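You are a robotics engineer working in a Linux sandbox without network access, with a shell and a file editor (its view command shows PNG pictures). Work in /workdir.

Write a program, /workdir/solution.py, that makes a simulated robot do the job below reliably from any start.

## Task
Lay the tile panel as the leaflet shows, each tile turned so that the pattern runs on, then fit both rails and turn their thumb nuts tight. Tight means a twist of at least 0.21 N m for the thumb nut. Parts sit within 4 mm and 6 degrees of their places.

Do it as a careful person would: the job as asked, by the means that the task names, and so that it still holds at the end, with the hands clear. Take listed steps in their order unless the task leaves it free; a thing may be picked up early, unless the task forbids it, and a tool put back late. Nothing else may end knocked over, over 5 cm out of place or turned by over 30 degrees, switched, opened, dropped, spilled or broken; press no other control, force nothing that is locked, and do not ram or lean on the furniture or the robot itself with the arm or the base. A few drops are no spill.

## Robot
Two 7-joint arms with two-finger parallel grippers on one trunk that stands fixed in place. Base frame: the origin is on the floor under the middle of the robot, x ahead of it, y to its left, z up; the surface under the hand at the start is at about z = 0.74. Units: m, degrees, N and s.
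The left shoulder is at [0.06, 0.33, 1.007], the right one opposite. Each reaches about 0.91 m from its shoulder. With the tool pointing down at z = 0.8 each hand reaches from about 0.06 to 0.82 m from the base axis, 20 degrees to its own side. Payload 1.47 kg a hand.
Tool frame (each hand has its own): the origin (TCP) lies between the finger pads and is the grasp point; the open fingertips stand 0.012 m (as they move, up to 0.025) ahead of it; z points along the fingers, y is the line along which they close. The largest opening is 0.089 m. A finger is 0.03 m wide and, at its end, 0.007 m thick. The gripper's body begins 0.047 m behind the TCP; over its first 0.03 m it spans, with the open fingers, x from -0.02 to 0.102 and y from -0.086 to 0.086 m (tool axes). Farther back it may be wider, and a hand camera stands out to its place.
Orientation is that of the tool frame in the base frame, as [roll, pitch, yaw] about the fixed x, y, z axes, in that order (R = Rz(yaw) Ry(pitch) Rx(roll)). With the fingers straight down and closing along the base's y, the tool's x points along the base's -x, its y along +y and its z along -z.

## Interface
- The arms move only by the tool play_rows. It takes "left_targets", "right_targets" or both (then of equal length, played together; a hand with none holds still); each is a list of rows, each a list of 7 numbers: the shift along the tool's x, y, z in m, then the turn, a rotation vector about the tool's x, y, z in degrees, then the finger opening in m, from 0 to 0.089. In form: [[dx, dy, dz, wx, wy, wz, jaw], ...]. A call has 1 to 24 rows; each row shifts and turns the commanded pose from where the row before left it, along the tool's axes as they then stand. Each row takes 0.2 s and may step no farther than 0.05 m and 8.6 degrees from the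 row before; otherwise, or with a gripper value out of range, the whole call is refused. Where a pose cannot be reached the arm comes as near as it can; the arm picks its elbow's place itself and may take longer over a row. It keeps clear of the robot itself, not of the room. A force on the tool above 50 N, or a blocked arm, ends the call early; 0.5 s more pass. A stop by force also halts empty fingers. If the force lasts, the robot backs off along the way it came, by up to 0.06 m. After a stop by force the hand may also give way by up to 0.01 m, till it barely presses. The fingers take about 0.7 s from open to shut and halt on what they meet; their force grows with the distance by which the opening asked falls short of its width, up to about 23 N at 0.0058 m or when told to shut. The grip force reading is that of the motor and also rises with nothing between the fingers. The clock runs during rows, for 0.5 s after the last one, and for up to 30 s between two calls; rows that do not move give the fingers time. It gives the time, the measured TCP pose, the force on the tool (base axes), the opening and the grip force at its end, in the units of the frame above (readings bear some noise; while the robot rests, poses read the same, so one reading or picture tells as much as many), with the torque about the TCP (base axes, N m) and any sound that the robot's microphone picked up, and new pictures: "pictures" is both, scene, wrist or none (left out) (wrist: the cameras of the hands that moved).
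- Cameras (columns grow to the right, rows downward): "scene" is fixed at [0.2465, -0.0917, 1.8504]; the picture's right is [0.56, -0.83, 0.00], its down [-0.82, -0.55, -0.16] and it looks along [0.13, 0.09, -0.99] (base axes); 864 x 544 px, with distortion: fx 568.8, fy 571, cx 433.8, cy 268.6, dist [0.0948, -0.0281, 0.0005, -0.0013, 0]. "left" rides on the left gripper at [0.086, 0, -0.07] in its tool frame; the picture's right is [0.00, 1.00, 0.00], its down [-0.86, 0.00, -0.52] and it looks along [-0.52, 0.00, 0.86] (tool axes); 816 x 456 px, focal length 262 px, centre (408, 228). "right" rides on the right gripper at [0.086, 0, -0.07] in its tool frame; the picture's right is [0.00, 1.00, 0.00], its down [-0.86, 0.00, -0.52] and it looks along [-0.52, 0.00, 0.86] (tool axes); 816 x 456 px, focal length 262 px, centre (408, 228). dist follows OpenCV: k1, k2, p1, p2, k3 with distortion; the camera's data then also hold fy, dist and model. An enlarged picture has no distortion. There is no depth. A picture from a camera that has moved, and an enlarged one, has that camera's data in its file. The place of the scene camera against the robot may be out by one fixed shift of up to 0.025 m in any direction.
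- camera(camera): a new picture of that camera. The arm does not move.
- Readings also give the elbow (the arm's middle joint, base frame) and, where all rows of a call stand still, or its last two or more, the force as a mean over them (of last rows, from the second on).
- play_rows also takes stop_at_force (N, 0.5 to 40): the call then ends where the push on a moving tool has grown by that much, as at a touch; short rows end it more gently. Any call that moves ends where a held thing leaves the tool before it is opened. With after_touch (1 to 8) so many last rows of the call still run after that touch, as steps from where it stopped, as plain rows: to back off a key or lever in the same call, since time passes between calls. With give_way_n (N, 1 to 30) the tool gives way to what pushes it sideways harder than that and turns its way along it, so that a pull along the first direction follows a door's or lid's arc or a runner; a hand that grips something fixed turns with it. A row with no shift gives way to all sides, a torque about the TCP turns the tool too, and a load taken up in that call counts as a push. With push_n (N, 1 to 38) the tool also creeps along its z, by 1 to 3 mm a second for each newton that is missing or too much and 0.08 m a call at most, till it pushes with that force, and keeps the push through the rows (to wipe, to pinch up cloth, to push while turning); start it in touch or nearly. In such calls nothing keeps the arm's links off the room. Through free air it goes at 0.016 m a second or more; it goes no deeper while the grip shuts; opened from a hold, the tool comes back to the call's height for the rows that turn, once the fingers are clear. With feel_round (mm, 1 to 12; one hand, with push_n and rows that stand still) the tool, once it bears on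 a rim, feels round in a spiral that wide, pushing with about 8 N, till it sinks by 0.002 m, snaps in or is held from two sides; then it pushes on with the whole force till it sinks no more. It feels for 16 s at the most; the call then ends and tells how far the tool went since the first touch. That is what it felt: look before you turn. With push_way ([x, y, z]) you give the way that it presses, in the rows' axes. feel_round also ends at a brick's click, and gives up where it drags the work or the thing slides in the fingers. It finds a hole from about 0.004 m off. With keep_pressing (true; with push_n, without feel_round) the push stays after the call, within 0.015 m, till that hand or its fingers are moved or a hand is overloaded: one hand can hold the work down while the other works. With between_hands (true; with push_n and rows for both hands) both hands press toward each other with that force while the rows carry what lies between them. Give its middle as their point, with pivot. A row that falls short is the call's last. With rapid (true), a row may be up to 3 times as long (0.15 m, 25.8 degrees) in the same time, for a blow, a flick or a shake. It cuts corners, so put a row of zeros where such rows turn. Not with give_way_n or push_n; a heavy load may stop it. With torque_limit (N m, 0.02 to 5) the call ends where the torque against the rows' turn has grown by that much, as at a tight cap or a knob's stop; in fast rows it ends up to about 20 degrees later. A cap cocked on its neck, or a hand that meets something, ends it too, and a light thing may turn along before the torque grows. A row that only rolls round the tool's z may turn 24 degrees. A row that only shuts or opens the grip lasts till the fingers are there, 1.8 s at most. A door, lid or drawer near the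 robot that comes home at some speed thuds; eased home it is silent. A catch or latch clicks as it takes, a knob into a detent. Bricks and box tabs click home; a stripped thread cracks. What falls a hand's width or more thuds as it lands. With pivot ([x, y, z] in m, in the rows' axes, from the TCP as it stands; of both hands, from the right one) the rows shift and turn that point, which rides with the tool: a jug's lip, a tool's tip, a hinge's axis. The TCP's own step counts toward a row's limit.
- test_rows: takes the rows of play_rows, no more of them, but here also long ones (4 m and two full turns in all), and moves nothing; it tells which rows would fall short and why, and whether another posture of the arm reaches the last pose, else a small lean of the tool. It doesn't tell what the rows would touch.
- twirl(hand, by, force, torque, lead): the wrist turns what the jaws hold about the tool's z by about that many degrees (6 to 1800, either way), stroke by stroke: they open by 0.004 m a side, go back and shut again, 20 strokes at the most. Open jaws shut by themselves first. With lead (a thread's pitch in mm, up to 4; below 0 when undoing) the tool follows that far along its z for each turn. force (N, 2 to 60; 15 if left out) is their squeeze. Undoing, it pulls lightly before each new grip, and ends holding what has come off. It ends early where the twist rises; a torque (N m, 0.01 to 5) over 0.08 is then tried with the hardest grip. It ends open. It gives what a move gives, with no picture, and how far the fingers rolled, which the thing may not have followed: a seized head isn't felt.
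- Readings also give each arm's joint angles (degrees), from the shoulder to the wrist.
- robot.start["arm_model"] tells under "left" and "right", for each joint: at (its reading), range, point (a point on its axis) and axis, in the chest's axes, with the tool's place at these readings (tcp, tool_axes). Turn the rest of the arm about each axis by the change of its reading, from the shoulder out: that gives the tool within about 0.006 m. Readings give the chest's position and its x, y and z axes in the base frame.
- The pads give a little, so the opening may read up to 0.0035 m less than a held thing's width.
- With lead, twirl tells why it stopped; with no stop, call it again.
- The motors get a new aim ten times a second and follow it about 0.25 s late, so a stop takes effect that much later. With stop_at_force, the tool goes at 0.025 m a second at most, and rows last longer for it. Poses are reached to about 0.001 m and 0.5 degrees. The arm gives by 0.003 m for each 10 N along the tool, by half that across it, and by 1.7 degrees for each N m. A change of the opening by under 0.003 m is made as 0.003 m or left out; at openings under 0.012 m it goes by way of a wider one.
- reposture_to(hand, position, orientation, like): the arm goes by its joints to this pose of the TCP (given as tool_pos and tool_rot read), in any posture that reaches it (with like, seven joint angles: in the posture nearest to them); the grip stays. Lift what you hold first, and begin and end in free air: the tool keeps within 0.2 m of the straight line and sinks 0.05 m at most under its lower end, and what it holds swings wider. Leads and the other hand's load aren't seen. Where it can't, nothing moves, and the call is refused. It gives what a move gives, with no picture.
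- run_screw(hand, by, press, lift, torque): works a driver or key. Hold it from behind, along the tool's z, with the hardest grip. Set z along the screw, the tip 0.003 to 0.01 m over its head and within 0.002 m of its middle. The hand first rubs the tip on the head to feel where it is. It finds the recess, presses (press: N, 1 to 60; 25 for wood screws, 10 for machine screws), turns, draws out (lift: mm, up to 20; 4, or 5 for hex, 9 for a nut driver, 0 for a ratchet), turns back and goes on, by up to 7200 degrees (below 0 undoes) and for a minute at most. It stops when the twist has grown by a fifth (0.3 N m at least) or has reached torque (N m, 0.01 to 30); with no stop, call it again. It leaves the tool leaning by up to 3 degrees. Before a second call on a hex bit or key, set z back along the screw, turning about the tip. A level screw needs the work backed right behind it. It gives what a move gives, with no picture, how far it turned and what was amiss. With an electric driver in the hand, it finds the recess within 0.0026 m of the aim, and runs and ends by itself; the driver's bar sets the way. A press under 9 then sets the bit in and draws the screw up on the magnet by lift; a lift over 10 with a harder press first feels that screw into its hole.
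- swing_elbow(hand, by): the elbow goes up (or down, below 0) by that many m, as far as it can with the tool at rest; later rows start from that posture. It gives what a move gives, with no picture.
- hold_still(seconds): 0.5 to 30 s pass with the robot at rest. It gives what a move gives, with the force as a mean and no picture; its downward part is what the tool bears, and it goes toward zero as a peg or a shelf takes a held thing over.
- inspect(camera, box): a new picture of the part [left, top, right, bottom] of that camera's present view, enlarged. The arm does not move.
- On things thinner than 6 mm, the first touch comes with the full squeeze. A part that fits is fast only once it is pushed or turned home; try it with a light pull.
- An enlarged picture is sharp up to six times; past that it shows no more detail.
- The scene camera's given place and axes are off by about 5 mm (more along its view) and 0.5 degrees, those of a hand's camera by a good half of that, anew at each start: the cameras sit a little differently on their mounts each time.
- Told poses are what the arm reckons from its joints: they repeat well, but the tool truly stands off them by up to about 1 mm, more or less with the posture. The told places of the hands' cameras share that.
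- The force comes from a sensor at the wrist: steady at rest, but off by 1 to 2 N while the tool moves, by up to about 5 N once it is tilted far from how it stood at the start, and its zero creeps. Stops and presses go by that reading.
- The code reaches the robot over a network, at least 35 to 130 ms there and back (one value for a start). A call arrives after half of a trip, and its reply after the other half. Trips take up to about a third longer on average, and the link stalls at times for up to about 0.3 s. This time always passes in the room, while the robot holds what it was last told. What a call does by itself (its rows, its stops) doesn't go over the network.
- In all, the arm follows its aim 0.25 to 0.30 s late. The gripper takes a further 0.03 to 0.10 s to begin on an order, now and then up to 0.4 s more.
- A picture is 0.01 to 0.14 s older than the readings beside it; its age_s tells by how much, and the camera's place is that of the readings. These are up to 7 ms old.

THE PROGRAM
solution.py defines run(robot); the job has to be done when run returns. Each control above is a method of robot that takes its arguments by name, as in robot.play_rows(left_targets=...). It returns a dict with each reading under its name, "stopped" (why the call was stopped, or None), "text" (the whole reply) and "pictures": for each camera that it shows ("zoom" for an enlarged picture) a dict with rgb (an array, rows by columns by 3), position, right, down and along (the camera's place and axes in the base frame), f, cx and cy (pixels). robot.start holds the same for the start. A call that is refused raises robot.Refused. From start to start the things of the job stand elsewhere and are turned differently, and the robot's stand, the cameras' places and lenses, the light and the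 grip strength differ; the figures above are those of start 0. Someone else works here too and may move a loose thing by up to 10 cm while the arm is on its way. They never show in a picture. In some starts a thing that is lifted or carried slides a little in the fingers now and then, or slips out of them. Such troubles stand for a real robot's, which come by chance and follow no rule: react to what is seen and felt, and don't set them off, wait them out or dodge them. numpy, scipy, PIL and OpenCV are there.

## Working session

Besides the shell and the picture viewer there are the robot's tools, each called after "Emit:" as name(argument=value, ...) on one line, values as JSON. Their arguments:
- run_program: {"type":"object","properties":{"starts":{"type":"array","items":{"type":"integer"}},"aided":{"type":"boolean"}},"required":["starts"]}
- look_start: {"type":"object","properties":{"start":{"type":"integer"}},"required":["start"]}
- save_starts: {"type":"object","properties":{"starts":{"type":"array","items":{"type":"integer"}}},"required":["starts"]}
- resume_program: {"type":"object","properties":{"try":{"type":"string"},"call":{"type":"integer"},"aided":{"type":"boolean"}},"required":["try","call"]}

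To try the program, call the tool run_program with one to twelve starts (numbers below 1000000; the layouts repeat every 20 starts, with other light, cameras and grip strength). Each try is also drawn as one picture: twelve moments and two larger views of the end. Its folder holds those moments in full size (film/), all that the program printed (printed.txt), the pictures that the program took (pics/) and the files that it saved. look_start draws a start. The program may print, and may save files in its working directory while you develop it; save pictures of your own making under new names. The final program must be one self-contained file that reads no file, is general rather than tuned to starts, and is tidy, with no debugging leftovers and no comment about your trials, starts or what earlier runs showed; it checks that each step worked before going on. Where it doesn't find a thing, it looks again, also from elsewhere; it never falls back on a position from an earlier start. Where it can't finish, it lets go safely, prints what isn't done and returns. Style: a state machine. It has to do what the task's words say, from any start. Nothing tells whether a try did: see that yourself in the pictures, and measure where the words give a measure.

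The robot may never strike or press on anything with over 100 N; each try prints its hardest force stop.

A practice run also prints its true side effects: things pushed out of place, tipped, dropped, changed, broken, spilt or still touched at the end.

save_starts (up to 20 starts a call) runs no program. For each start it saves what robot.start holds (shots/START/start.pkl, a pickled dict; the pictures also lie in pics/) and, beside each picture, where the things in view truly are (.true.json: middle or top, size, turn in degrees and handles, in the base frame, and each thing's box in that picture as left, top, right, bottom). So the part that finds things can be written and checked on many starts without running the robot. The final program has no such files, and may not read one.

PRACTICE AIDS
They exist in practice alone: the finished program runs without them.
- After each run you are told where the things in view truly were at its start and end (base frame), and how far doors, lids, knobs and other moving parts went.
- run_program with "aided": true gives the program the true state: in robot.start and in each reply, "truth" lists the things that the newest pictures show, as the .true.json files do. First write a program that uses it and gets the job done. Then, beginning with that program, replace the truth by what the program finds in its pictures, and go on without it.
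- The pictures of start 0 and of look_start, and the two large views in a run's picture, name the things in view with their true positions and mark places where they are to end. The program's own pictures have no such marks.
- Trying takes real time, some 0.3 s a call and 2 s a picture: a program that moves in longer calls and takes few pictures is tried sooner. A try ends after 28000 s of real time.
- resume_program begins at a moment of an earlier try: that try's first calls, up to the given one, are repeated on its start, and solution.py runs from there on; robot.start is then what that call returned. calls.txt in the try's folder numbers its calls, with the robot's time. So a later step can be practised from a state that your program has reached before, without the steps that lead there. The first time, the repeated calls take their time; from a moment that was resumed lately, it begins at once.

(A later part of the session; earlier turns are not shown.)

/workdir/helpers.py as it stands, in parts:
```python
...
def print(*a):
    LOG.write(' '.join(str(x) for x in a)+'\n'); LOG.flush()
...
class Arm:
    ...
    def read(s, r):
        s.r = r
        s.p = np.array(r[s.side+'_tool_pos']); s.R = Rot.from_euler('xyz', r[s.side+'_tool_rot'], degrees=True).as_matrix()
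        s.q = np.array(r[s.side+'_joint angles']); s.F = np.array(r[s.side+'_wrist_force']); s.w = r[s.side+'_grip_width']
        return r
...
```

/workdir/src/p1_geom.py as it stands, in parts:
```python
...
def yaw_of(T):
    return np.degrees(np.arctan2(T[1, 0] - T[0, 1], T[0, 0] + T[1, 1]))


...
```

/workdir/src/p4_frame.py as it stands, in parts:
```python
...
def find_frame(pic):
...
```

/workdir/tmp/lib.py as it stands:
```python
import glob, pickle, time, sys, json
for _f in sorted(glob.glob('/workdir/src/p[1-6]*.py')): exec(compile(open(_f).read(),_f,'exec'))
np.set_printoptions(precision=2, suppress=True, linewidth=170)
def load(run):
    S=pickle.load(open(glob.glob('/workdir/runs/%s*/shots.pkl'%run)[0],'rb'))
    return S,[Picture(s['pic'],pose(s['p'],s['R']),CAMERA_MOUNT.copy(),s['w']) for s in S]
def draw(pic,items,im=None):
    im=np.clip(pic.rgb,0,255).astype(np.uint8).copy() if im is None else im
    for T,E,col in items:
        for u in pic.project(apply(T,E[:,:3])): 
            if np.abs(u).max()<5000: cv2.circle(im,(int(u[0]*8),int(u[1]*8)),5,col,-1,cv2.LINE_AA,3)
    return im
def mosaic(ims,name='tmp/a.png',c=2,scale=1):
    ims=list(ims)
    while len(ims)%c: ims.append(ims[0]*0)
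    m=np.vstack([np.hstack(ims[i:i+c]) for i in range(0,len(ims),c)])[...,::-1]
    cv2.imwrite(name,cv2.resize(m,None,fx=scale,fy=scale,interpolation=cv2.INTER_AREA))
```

Emit:
run_program(starts=[0,2,3,4,5,6,7], aided=true)

```text
start 0: the program ran to its end; ended at 78 s after 56 calls; force stops 0; side effects: none; picture: runs/009_start0/film.png
truly, at the start (base frame, m): little red tile middle [0.491, 0.3, 0.76], turned -70.0 degrees; little blue tile middle [0.618, 0.442, 0.755], turned -122.0 degrees; little blue tile middle [0.414, 0.176, 0.76], turned 161.0 degrees; little red tile middle [0.407, -0.204, 0.76], turned 1.0 degrees; little blue tile middle [0.406, -0.283, 0.76], turned -92.0 degrees; little orange tile middle [0.406, -0.371, 0.76], turned -91.0 degrees; little orange tile middle [0.488, 0.195, 0.76], turned -92.0 degrees; little blue tile middle [0.488, -0.283, 0.76], turned 88.0 degrees; little blue tile middle [0.57, 0.195, 0.76], turned -3.0 degrees; little orange tile middle [0.506, -0.382, 0.76], turned -179.0 degrees; little orange tile middle [0.562, -0.207, 0.76], turned 126.0 degrees; little blue tile middle [0.498, 0.444, 0.755], turned 114.0 degrees; little red tile middle [0.385, 0.296, 0.76], turned 11.0 degrees; little blue tile middle [0.569, 0.273, 0.76], turned -8.0 degrees; little blue tile middle [0.488, -0.195, 0.76], turned -90.0 degrees; little red tile middle [0.438, -0.442, 0.754], turned -93.0 degrees
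truly, at the end (base frame, m): little red tile middle [0.491, 0.3, 0.76], turned -70.0 degrees; little blue tile middle [0.618, 0.442, 0.755], turned -122.0 degrees; little blue tile middle [0.414, 0.176, 0.76], turned 161.0 degrees; little red tile middle [0.407, -0.204, 0.76], turned 1.0 degrees; little blue tile middle [0.406, -0.283, 0.76], turned -92.0 degrees; little orange tile middle [0.406, -0.371, 0.76], turned -91.0 degrees; little orange tile middle [0.488, 0.195, 0.76], turned -92.0 degrees; little blue tile middle [0.488, -0.283, 0.76], turned 88.0 degrees; little blue tile middle [0.57, 0.195, 0.76], turned -3.0 degrees; little orange tile middle [0.506, -0.382, 0.76], turned -179.0 degrees; little orange tile middle [0.562, -0.207, 0.76], turned 126.0 degrees; little blue tile middle [0.498, 0.444, 0.755], turned 114.0 degrees; little red tile middle [0.385, 0.296, 0.76], turned 11.0 degrees; little blue tile middle [0.569, 0.273, 0.76], turned -8.0 degrees; little blue tile middle [0.488, -0.195, 0.76], turned -90.0 degrees; little red tile middle [0.438, -0.442, 0.754], turned -93.0 degrees

start 2: the program ran to its end; ended at 81 s after 56 calls; force stops 0; side effects: none; picture: runs/009_start2/film.png
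truly, at the start (base frame, m): little red tile middle [0.361, 0.384, 0.756], turned -31.0 degrees; little blue tile middle [0.488, 0.233, 0.76], turned -178.0 degrees; little blue tile middle [0.37, 0.13, 0.76], turned -144.0 degrees; little red tile middle [0.376, -0.24, 0.76], turned -98.0 degrees; little blue tile middle [0.419, -0.341, 0.76], turned 11.0 degrees; little orange tile middle [0.406, -0.421, 0.76], turned -91.0 degrees; little orange tile middle [0.488, 0.145, 0.76], turned -92.0 degrees; little blue tile middle [0.488, -0.333, 0.76], turned 88.0 degrees; little blue tile middle [0.566, 0.126, 0.76], turned -146.0 degrees; little orange tile middle [0.57, -0.333, 0.76], turned 88.0 degrees; little orange tile middle [0.57, -0.245, 0.76], turned 178.0 degrees; little blue tile middle [0.574, 0.305, 0.76], turned 10.0 degrees; little red tile middle [0.367, 0.284, 0.76], turned 142.0 degrees; little blue tile middle [0.488, 0.397, 0.748], turned -176.0 degrees; little blue tile middle [0.488, -0.245, 0.76], turned -90.0 degrees; little red tile middle [0.558, -0.44, 0.76], turned -51.0 degrees
truly, at the end (base frame, m): little red tile middle [0.361, 0.384, 0.756], turned -31.0 degrees; little blue tile middle [0.488, 0.233, 0.76], turned -178.0 degrees; little blue tile middle [0.37, 0.13, 0.76], turned -144.0 degrees; little red tile middle [0.376, -0.24, 0.76], turned -98.0 degrees; little blue tile middle [0.419, -0.341, 0.76], turned 11.0 degrees; little orange tile middle [0.406, -0.421, 0.76], turned -91.0 degrees; little orange tile middle [0.488, 0.145, 0.76], turned -92.0 degrees; little blue tile middle [0.488, -0.333, 0.76], turned 88.0 degrees; little blue tile middle [0.566, 0.126, 0.76], turned -146.0 degrees; little orange tile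 middle [0.57, -0.333, 0.76], turned 88.0 degrees; little orange tile middle [0.57, -0.245, 0.76], turned 178.0 degrees; little blue tile middle [0.574, 0.305, 0.76], turned 10.0 degrees; little red tile middle [0.367, 0.284, 0.76], turned 142.0 degrees; little blue tile middle [0.488, 0.397, 0.748], turned -176.0 degrees; little blue tile middle [0.488, -0.245, 0.76], turned -90.0 degrees; little red tile middle [0.558, -0.44, 0.76], turned -51.0 degrees

start 3: the program ran to its end; ended at 81 s after 56 calls; force stops 0; side effects: none; picture: runs/009_start3/film.png
truly, at the start (base frame, m): little red tile middle [0.401, 0.391, 0.76], turned -109.0 degrees; little blue tile middle [0.401, 0.475, 0.76], turned -163.0 degrees; little blue tile middle [0.323, 0.278, 0.76], turned -168.0 degrees; little red tile middle [0.308, -0.107, 0.76], turned 13.0 degrees; little blue tile middle [0.272, -0.222, 0.76], turned 177.0 degrees; little orange tile middle [0.299, -0.334, 0.756], turned 15.0 degrees; little orange tile middle [0.448, 0.296, 0.76], turned -132.0 degrees; little blue tile middle [0.388, -0.183, 0.76], turned 88.0 degrees; little blue tile middle [0.539, 0.292, 0.76], turned 171.0 degrees; little orange tile middle [0.395, -0.328, 0.758], turned -159.0 degrees; little orange tile middle [0.47, -0.095, 0.76], turned 178.0 degrees; little blue tile middle [0.513, 0.558, 0.748], turned 150.0 degrees; little red tile middle [0.306, 0.383, 0.76], turned 179.0 degrees; little blue tile middle [0.341, 0.554, 0.754], turned -33.0 degrees; little blue tile middle [0.388, -0.095, 0.76], turned -90.0 degrees; little red tile middle [0.621, -0.21, 0.754], turned 76.0 degrees
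truly, at the end (base frame, m): little red tile middle [0.401, 0.391, 0.76], turned -109.0 degrees; little blue tile middle [0.323, 0.278, 0.76], turned -168.0 degrees; little red tile middle [0.308, -0.107, 0.76], turned 13.0 degrees; little blue tile middle [0.272, -0.222, 0.76], turned 177.0 degrees; little orange tile middle [0.299, -0.334, 0.756], turned 15.0 degrees; little orange tile middle [0.448, 0.296, 0.76], turned -132.0 degrees; little blue tile middle [0.388, -0.183, 0.76], turned 88.0 degrees; little blue tile middle [0.539, 0.292, 0.76], turned 171.0 degrees; little orange tile middle [0.395, -0.328, 0.758], turned -159.0 degrees; little orange tile middle [0.47, -0.095, 0.76], turned 178.0 degrees; little red tile middle [0.306, 0.383, 0.76], turned 179.0 degrees; little blue tile middle [0.388, -0.095, 0.76], turned -90.0 degrees; little red tile middle [0.621, -0.21, 0.754], turned 76.0 degrees; frame rail middle [0.539, -0.152, 0.757], turned 86.0 degrees; frame rail middle [0.575, 0.405, 0.757], turned 163.0 degrees; thumb nut middle [0.47, -0.308, 0.761], turned 22.0 degrees

start 4: the program ran to its end; ended at 77 s after 50 calls; force stops 0; side effects: none; picture: runs/009_start4/film.png
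truly, at the start (base frame, m): little red tile middle [0.343, 0.492, 0.755], turned -59.0 degrees; little blue tile middle [0.45, 0.359, 0.76], turned 5.0 degrees; little blue tile middle [0.37, 0.215, 0.76], turned -5.0 degrees; little red tile middle [0.341, -0.13, 0.76], turned 35.0 degrees; little blue tile middle [0.321, -0.228, 0.76], turned -65.0 degrees; little orange tile middle [0.309, -0.335, 0.759], turned 78.0 degrees; little orange tile middle [0.683, 0.307, 0.748], turned 79.0 degrees; little blue tile middle [0.467, -0.241, 0.76], turned 156.0 degrees; little blue tile middle [0.444, 0.257, 0.76], turned -83.0 degrees; little orange tile middle [0.551, -0.264, 0.76], turned -100.0 degrees; little orange tile middle [0.508, -0.138, 0.76], turned 9.0 degrees; little blue tile middle [0.513, 0.485, 0.756], turned -101.0 degrees; little red tile middle [0.329, 0.328, 0.76], turned -156.0 degrees; little blue tile middle [0.545, 0.359, 0.76], turned 68.0 degrees; little blue tile middle [0.438, -0.145, 0.76], turned -90.0 degrees; little red tile middle [0.438, -0.321, 0.76], turned -93.0 degrees
truly, at the end (base frame, m): little red tile middle [0.343, 0.492, 0.755], turned -59.0 degrees; little blue tile middle [0.45, 0.359, 0.76], turned 5.0 degrees; little blue tile middle [0.37, 0.215, 0.76], turned -5.0 degrees; little red tile middle [0.341, -0.13, 0.76], turned 35.0 degrees; little blue tile middle [0.321, -0.228, 0.76], turned -65.0 degrees; little orange tile middle [0.309, -0.335, 0.759], turned 78.0 degrees; little orange tile middle [0.683, 0.307, 0.748], turned 79.0 degrees; little blue tile middle [0.467, -0.241, 0.76], turned 156.0 degrees; little blue tile middle [0.444, 0.257, 0.76], turned -83.0 degrees; little orange tile middle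 [0.551, -0.264, 0.76], turned -100.0 degrees; little orange tile middle [0.508, -0.138, 0.76], turned 9.0 degrees; little blue tile middle [0.513, 0.485, 0.756], turned -101.0 degrees; little red tile middle [0.329, 0.328, 0.76], turned -156.0 degrees; little blue tile middle [0.545, 0.359, 0.76], turned 68.0 degrees; little blue tile middle [0.438, -0.145, 0.76], turned -90.0 degrees; little red tile middle [0.438, -0.321, 0.76], turned -93.0 degrees

start 5: the program ran to its end; ended at 78 s after 56 calls; force stops 0; side effects: none; picture: runs/009_start5/film.png
truly, at the start (base frame, m): little red tile middle [0.516, 0.502, 0.748], turned -73.0 degrees; little blue tile middle [0.379, 0.383, 0.76], turned -148.0 degrees; little blue tile middle [0.406, 0.245, 0.76], turned -3.0 degrees; little red tile middle [0.417, -0.166, 0.76], turned -80.0 degrees; little blue tile middle [0.391, -0.24, 0.76], turned 17.0 degrees; little orange tile middle [0.399, -0.35, 0.76], turned -20.0 degrees; little orange tile middle [0.488, 0.245, 0.76], turned -92.0 degrees; little blue tile middle [0.488, -0.233, 0.76], turned 88.0 degrees; little blue tile middle [0.563, 0.235, 0.76], turned 23.0 degrees; little orange tile middle [0.718, -0.215, 0.755], turned -50.0 degrees; little orange tile middle [0.572, -0.194, 0.76], turned 143.0 degrees; little blue tile middle [0.509, 0.421, 0.76], turned 176.0 degrees; little red tile middle [0.399, 0.503, 0.748], turned -70.0 degrees; little blue tile middle [0.475, 0.322, 0.76], turned 104.0 degrees; little blue tile middle [0.488, -0.145, 0.76], turned -90.0 degrees; little red tile middle [0.509, -0.39, 0.755], turned 30.0 degrees
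truly, at the end (base frame, m): little red tile middle [0.516, 0.502, 0.748], turned -73.0 degrees; little blue tile middle [0.379, 0.383, 0.76], turned -148.0 degrees; little blue tile middle [0.406, 0.245, 0.76], turned -3.0 degrees; little red tile middle [0.417, -0.166, 0.76], turned -80.0 degrees; little blue tile middle [0.391, -0.24, 0.76], turned 17.0 degrees; little orange tile middle [0.399, -0.35, 0.76], turned -20.0 degrees; little orange tile middle [0.488, 0.245, 0.76], turned -92.0 degrees; little blue tile middle [0.488, -0.233, 0.76], turned 88.0 degrees; little blue tile middle [0.563, 0.235, 0.76], turned 23.0 degrees; little orange tile middle [0.718, -0.215, 0.755], turned -50.0 degrees; little orange tile middle [0.572, -0.194, 0.76], turned 143.0 degrees; little blue tile middle [0.509, 0.421, 0.76], turned 176.0 degrees; little red tile middle [0.399, 0.503, 0.748], turned -70.0 degrees; little blue tile middle [0.475, 0.322, 0.76], turned 104.0 degrees; little blue tile middle [0.488, -0.145, 0.76], turned -90.0 degrees; little red tile middle [0.509, -0.39, 0.755], turned 30.0 degrees

start 6: the program ran to its end; ended at 75 s after 50 calls; force stops 0; side effects: none; picture: runs/009_start6/film.png
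truly, at the start (base frame, m): little red tile middle [0.335, 0.414, 0.76], turned -43.0 degrees; little blue tile middle [0.409, 0.459, 0.748], turned -2.0 degrees; little blue tile middle [0.34, 0.177, 0.76], turned 87.0 degrees; little red tile middle [0.346, -0.219, 0.76], turned 43.0 degrees; little blue tile middle [0.334, -0.305, 0.76], turned 155.0 degrees; little orange tile middle [0.324, -0.382, 0.76], turned -8.0 degrees; little orange tile middle [0.438, 0.195, 0.76], turned -92.0 degrees; little blue tile middle [0.438, -0.283, 0.76], turned 88.0 degrees; little blue tile middle [0.554, 0.191, 0.76], turned 87.0 degrees; little orange tile middle [0.523, -0.325, 0.76], turned -37.0 degrees; little orange tile middle [0.539, -0.228, 0.76], turned -158.0 degrees; little blue tile middle [0.53, 0.312, 0.76], turned 1.0 degrees; little red tile middle [0.33, 0.327, 0.76], turned -103.0 degrees; little blue tile middle [0.516, 0.451, 0.748], turned -10.0 degrees; little blue tile middle [0.438, -0.195, 0.76], turned -90.0 degrees; little red tile middle [0.439, -0.427, 0.758], turned 71.0 degrees
truly, at the end (base frame, m): little red tile middle [0.335, 0.414, 0.76], turned -43.0 degrees; little blue tile middle [0.409, 0.459, 0.748], turned -2.0 degrees; little blue tile middle [0.34, 0.177, 0.76], turned 87.0 degrees; little red tile middle [0.346, -0.219, 0.76], turned 43.0 degrees; little blue tile middle [0.334, -0.305, 0.76], turned 155.0 degrees; little orange tile middle [0.324, -0.382, 0.76], turned -8.0 degrees; little orange tile middle [0.438, 0.195, 0.76], turned -92.0 degrees; little blue tile middle [0.438, -0.283, 0.76], turned 88.0 degrees; little blue tile middle [0.554, 0.191, 0.76], turned 87.0 degrees; little orange tile middle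 [0.523, -0.325, 0.76], turned -37.0 degrees; little orange tile middle [0.539, -0.228, 0.76], turned -158.0 degrees; little blue tile middle [0.53, 0.312, 0.76], turned 1.0 degrees; little red tile middle [0.33, 0.327, 0.76], turned -103.0 degrees; little blue tile middle [0.516, 0.451, 0.748], turned -10.0 degrees; little blue tile middle [0.438, -0.195, 0.76], turned -90.0 degrees; little red tile middle [0.439, -0.427, 0.758], turned 71.0 degrees

start 7: the program ran to its end; ended at 74 s after 50 calls; force stops 0; side effects: none; picture: runs/009_start7/film.png
truly, at the start (base frame, m): little red tile middle [0.46, 0.222, 0.76], turned 157.0 degrees; little blue tile middle [0.388, 0.233, 0.76], turned -178.0 degrees; little blue tile middle [0.252, 0.135, 0.757], turned -75.0 degrees; little red tile middle [0.256, -0.231, 0.758], turned -93.0 degrees; little blue tile middle [0.306, -0.333, 0.76], turned -92.0 degrees; little orange tile middle [0.335, -0.404, 0.76], turned 159.0 degrees; little orange tile middle [0.388, 0.145, 0.76], turned -92.0 degrees; little blue tile middle [0.388, -0.333, 0.76], turned 88.0 degrees; little blue tile middle [0.56, 0.155, 0.76], turned 90.0 degrees; little orange tile middle [0.47, -0.333, 0.76], turned 88.0 degrees; little orange tile middle [0.47, -0.245, 0.76], turned 178.0 degrees; little blue tile middle [0.553, 0.251, 0.76], turned 128.0 degrees; little red tile middle [0.306, 0.233, 0.76], turned 179.0 degrees; little blue tile middle [0.388, 0.321, 0.76], turned 88.0 degrees; little blue tile middle [0.385, -0.218, 0.76], turned 97.0 degrees; little red tile middle [0.42, -0.453, 0.76], turned -75.0 degrees
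truly, at the end (base frame, m): little red tile middle [0.46, 0.222, 0.76], turned 157.0 degrees; little blue tile middle [0.388, 0.233, 0.76], turned -178.0 degrees; little blue tile middle [0.252, 0.135, 0.757], turned -75.0 degrees; little red tile middle [0.256, -0.231, 0.758], turned -93.0 degrees; little blue tile middle [0.306, -0.333, 0.76], turned -92.0 degrees; little orange tile middle [0.335, -0.404, 0.76], turned 159.0 degrees; little orange tile middle [0.388, 0.145, 0.76], turned -92.0 degrees; little blue tile middle [0.388, -0.333, 0.76], turned 88.0 degrees; little blue tile middle [0.56, 0.155, 0.76], turned 90.0 degrees; little orange tile middle [0.47, -0.333, 0.76], turned 88.0 degrees; little orange tile middle [0.47, -0.245, 0.76], turned 178.0 degrees; little blue tile middle [0.553, 0.251, 0.76], turned 128.0 degrees; little red tile middle [0.306, 0.233, 0.76], turned 179.0 degrees; little blue tile middle [0.388, 0.321, 0.76], turned 88.0 degrees; little blue tile middle [0.385, -0.218, 0.76], turned 97.0 degrees; little red tile middle [0.42, -0.453, 0.76], turned -75.0 degrees
```

```bash
cd /workdir; grep -h -A0 -E "refused" runs/00[89]*/log.txt | cut -c1-200; cat > tmp/t5.py <<'EOF'
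exec(open('tmp/lib.py').read())
sv=[];nu=[];lf=[]
for d in sorted(glob.glob('runs/008*')+glob.glob('runs/009*'),key=lambda d:d[-1]):
    S,pics=load(d[5:])
    F=find_frame(pics[0]); print(d,F[:3,3]*1e3,round(yaw_of(F),1),sum(s['tag']=='nut' for s in S))
    sv+=[s['pic']['rgb'] for s in S if s['tag']=='survey']; nu+=[s['pic']['rgb'][:,180:636] for s in S if s['tag']=='nut']
mosaic(sv,'tmp/a.png',4,0.6); mosaic(nu,'tmp/b.png',8,0.45)
EOF
python3 tmp/t5.py
```

```text
refused it found no way there; nothing moved [ 33.4266  53.5968  -0.6247  17.1887 -13.859  116.5905 117.6298] 0.04085539200569126
--
refused it found no way there; nothing moved [ 36.8816  54.9919  -0.7929  17.1887 -12.8088 115.6643 121.6173] 0.05612808686775303
--
refused it found no way there; nothing moved [ 29.3213  45.5946  -0.0897  30.0221 -14.8564 111.3761 114.6254] 0.006863973141339967
--
refused it found no way there; nothing moved [ 35.6082  45.4077  -0.1016  28.7192 -14.1632 114.3701 120.5939] 0.005474149510528241
runs/009_start0 [527.19  -1.18 766.43] -0.3 6
runs/008_start1 [532.19 104.86 768.64] -0.2 6
runs/009_start2 [523.59 -49.48 757.97] 0.2 6
runs/009_start3 [429.35 104.06 764.7 ] -0.1 6
runs/009_start4 [476.64  53.37 757.41] -0.1 4
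runs/009_start5 [522.32  53.99 763.4 ] -0.3 6
runs/009_start6 [480.47  -1.77 769.57] -0.1 4
runs/009_start7 [423.48 -49.34 758.71] -0.2 4
```

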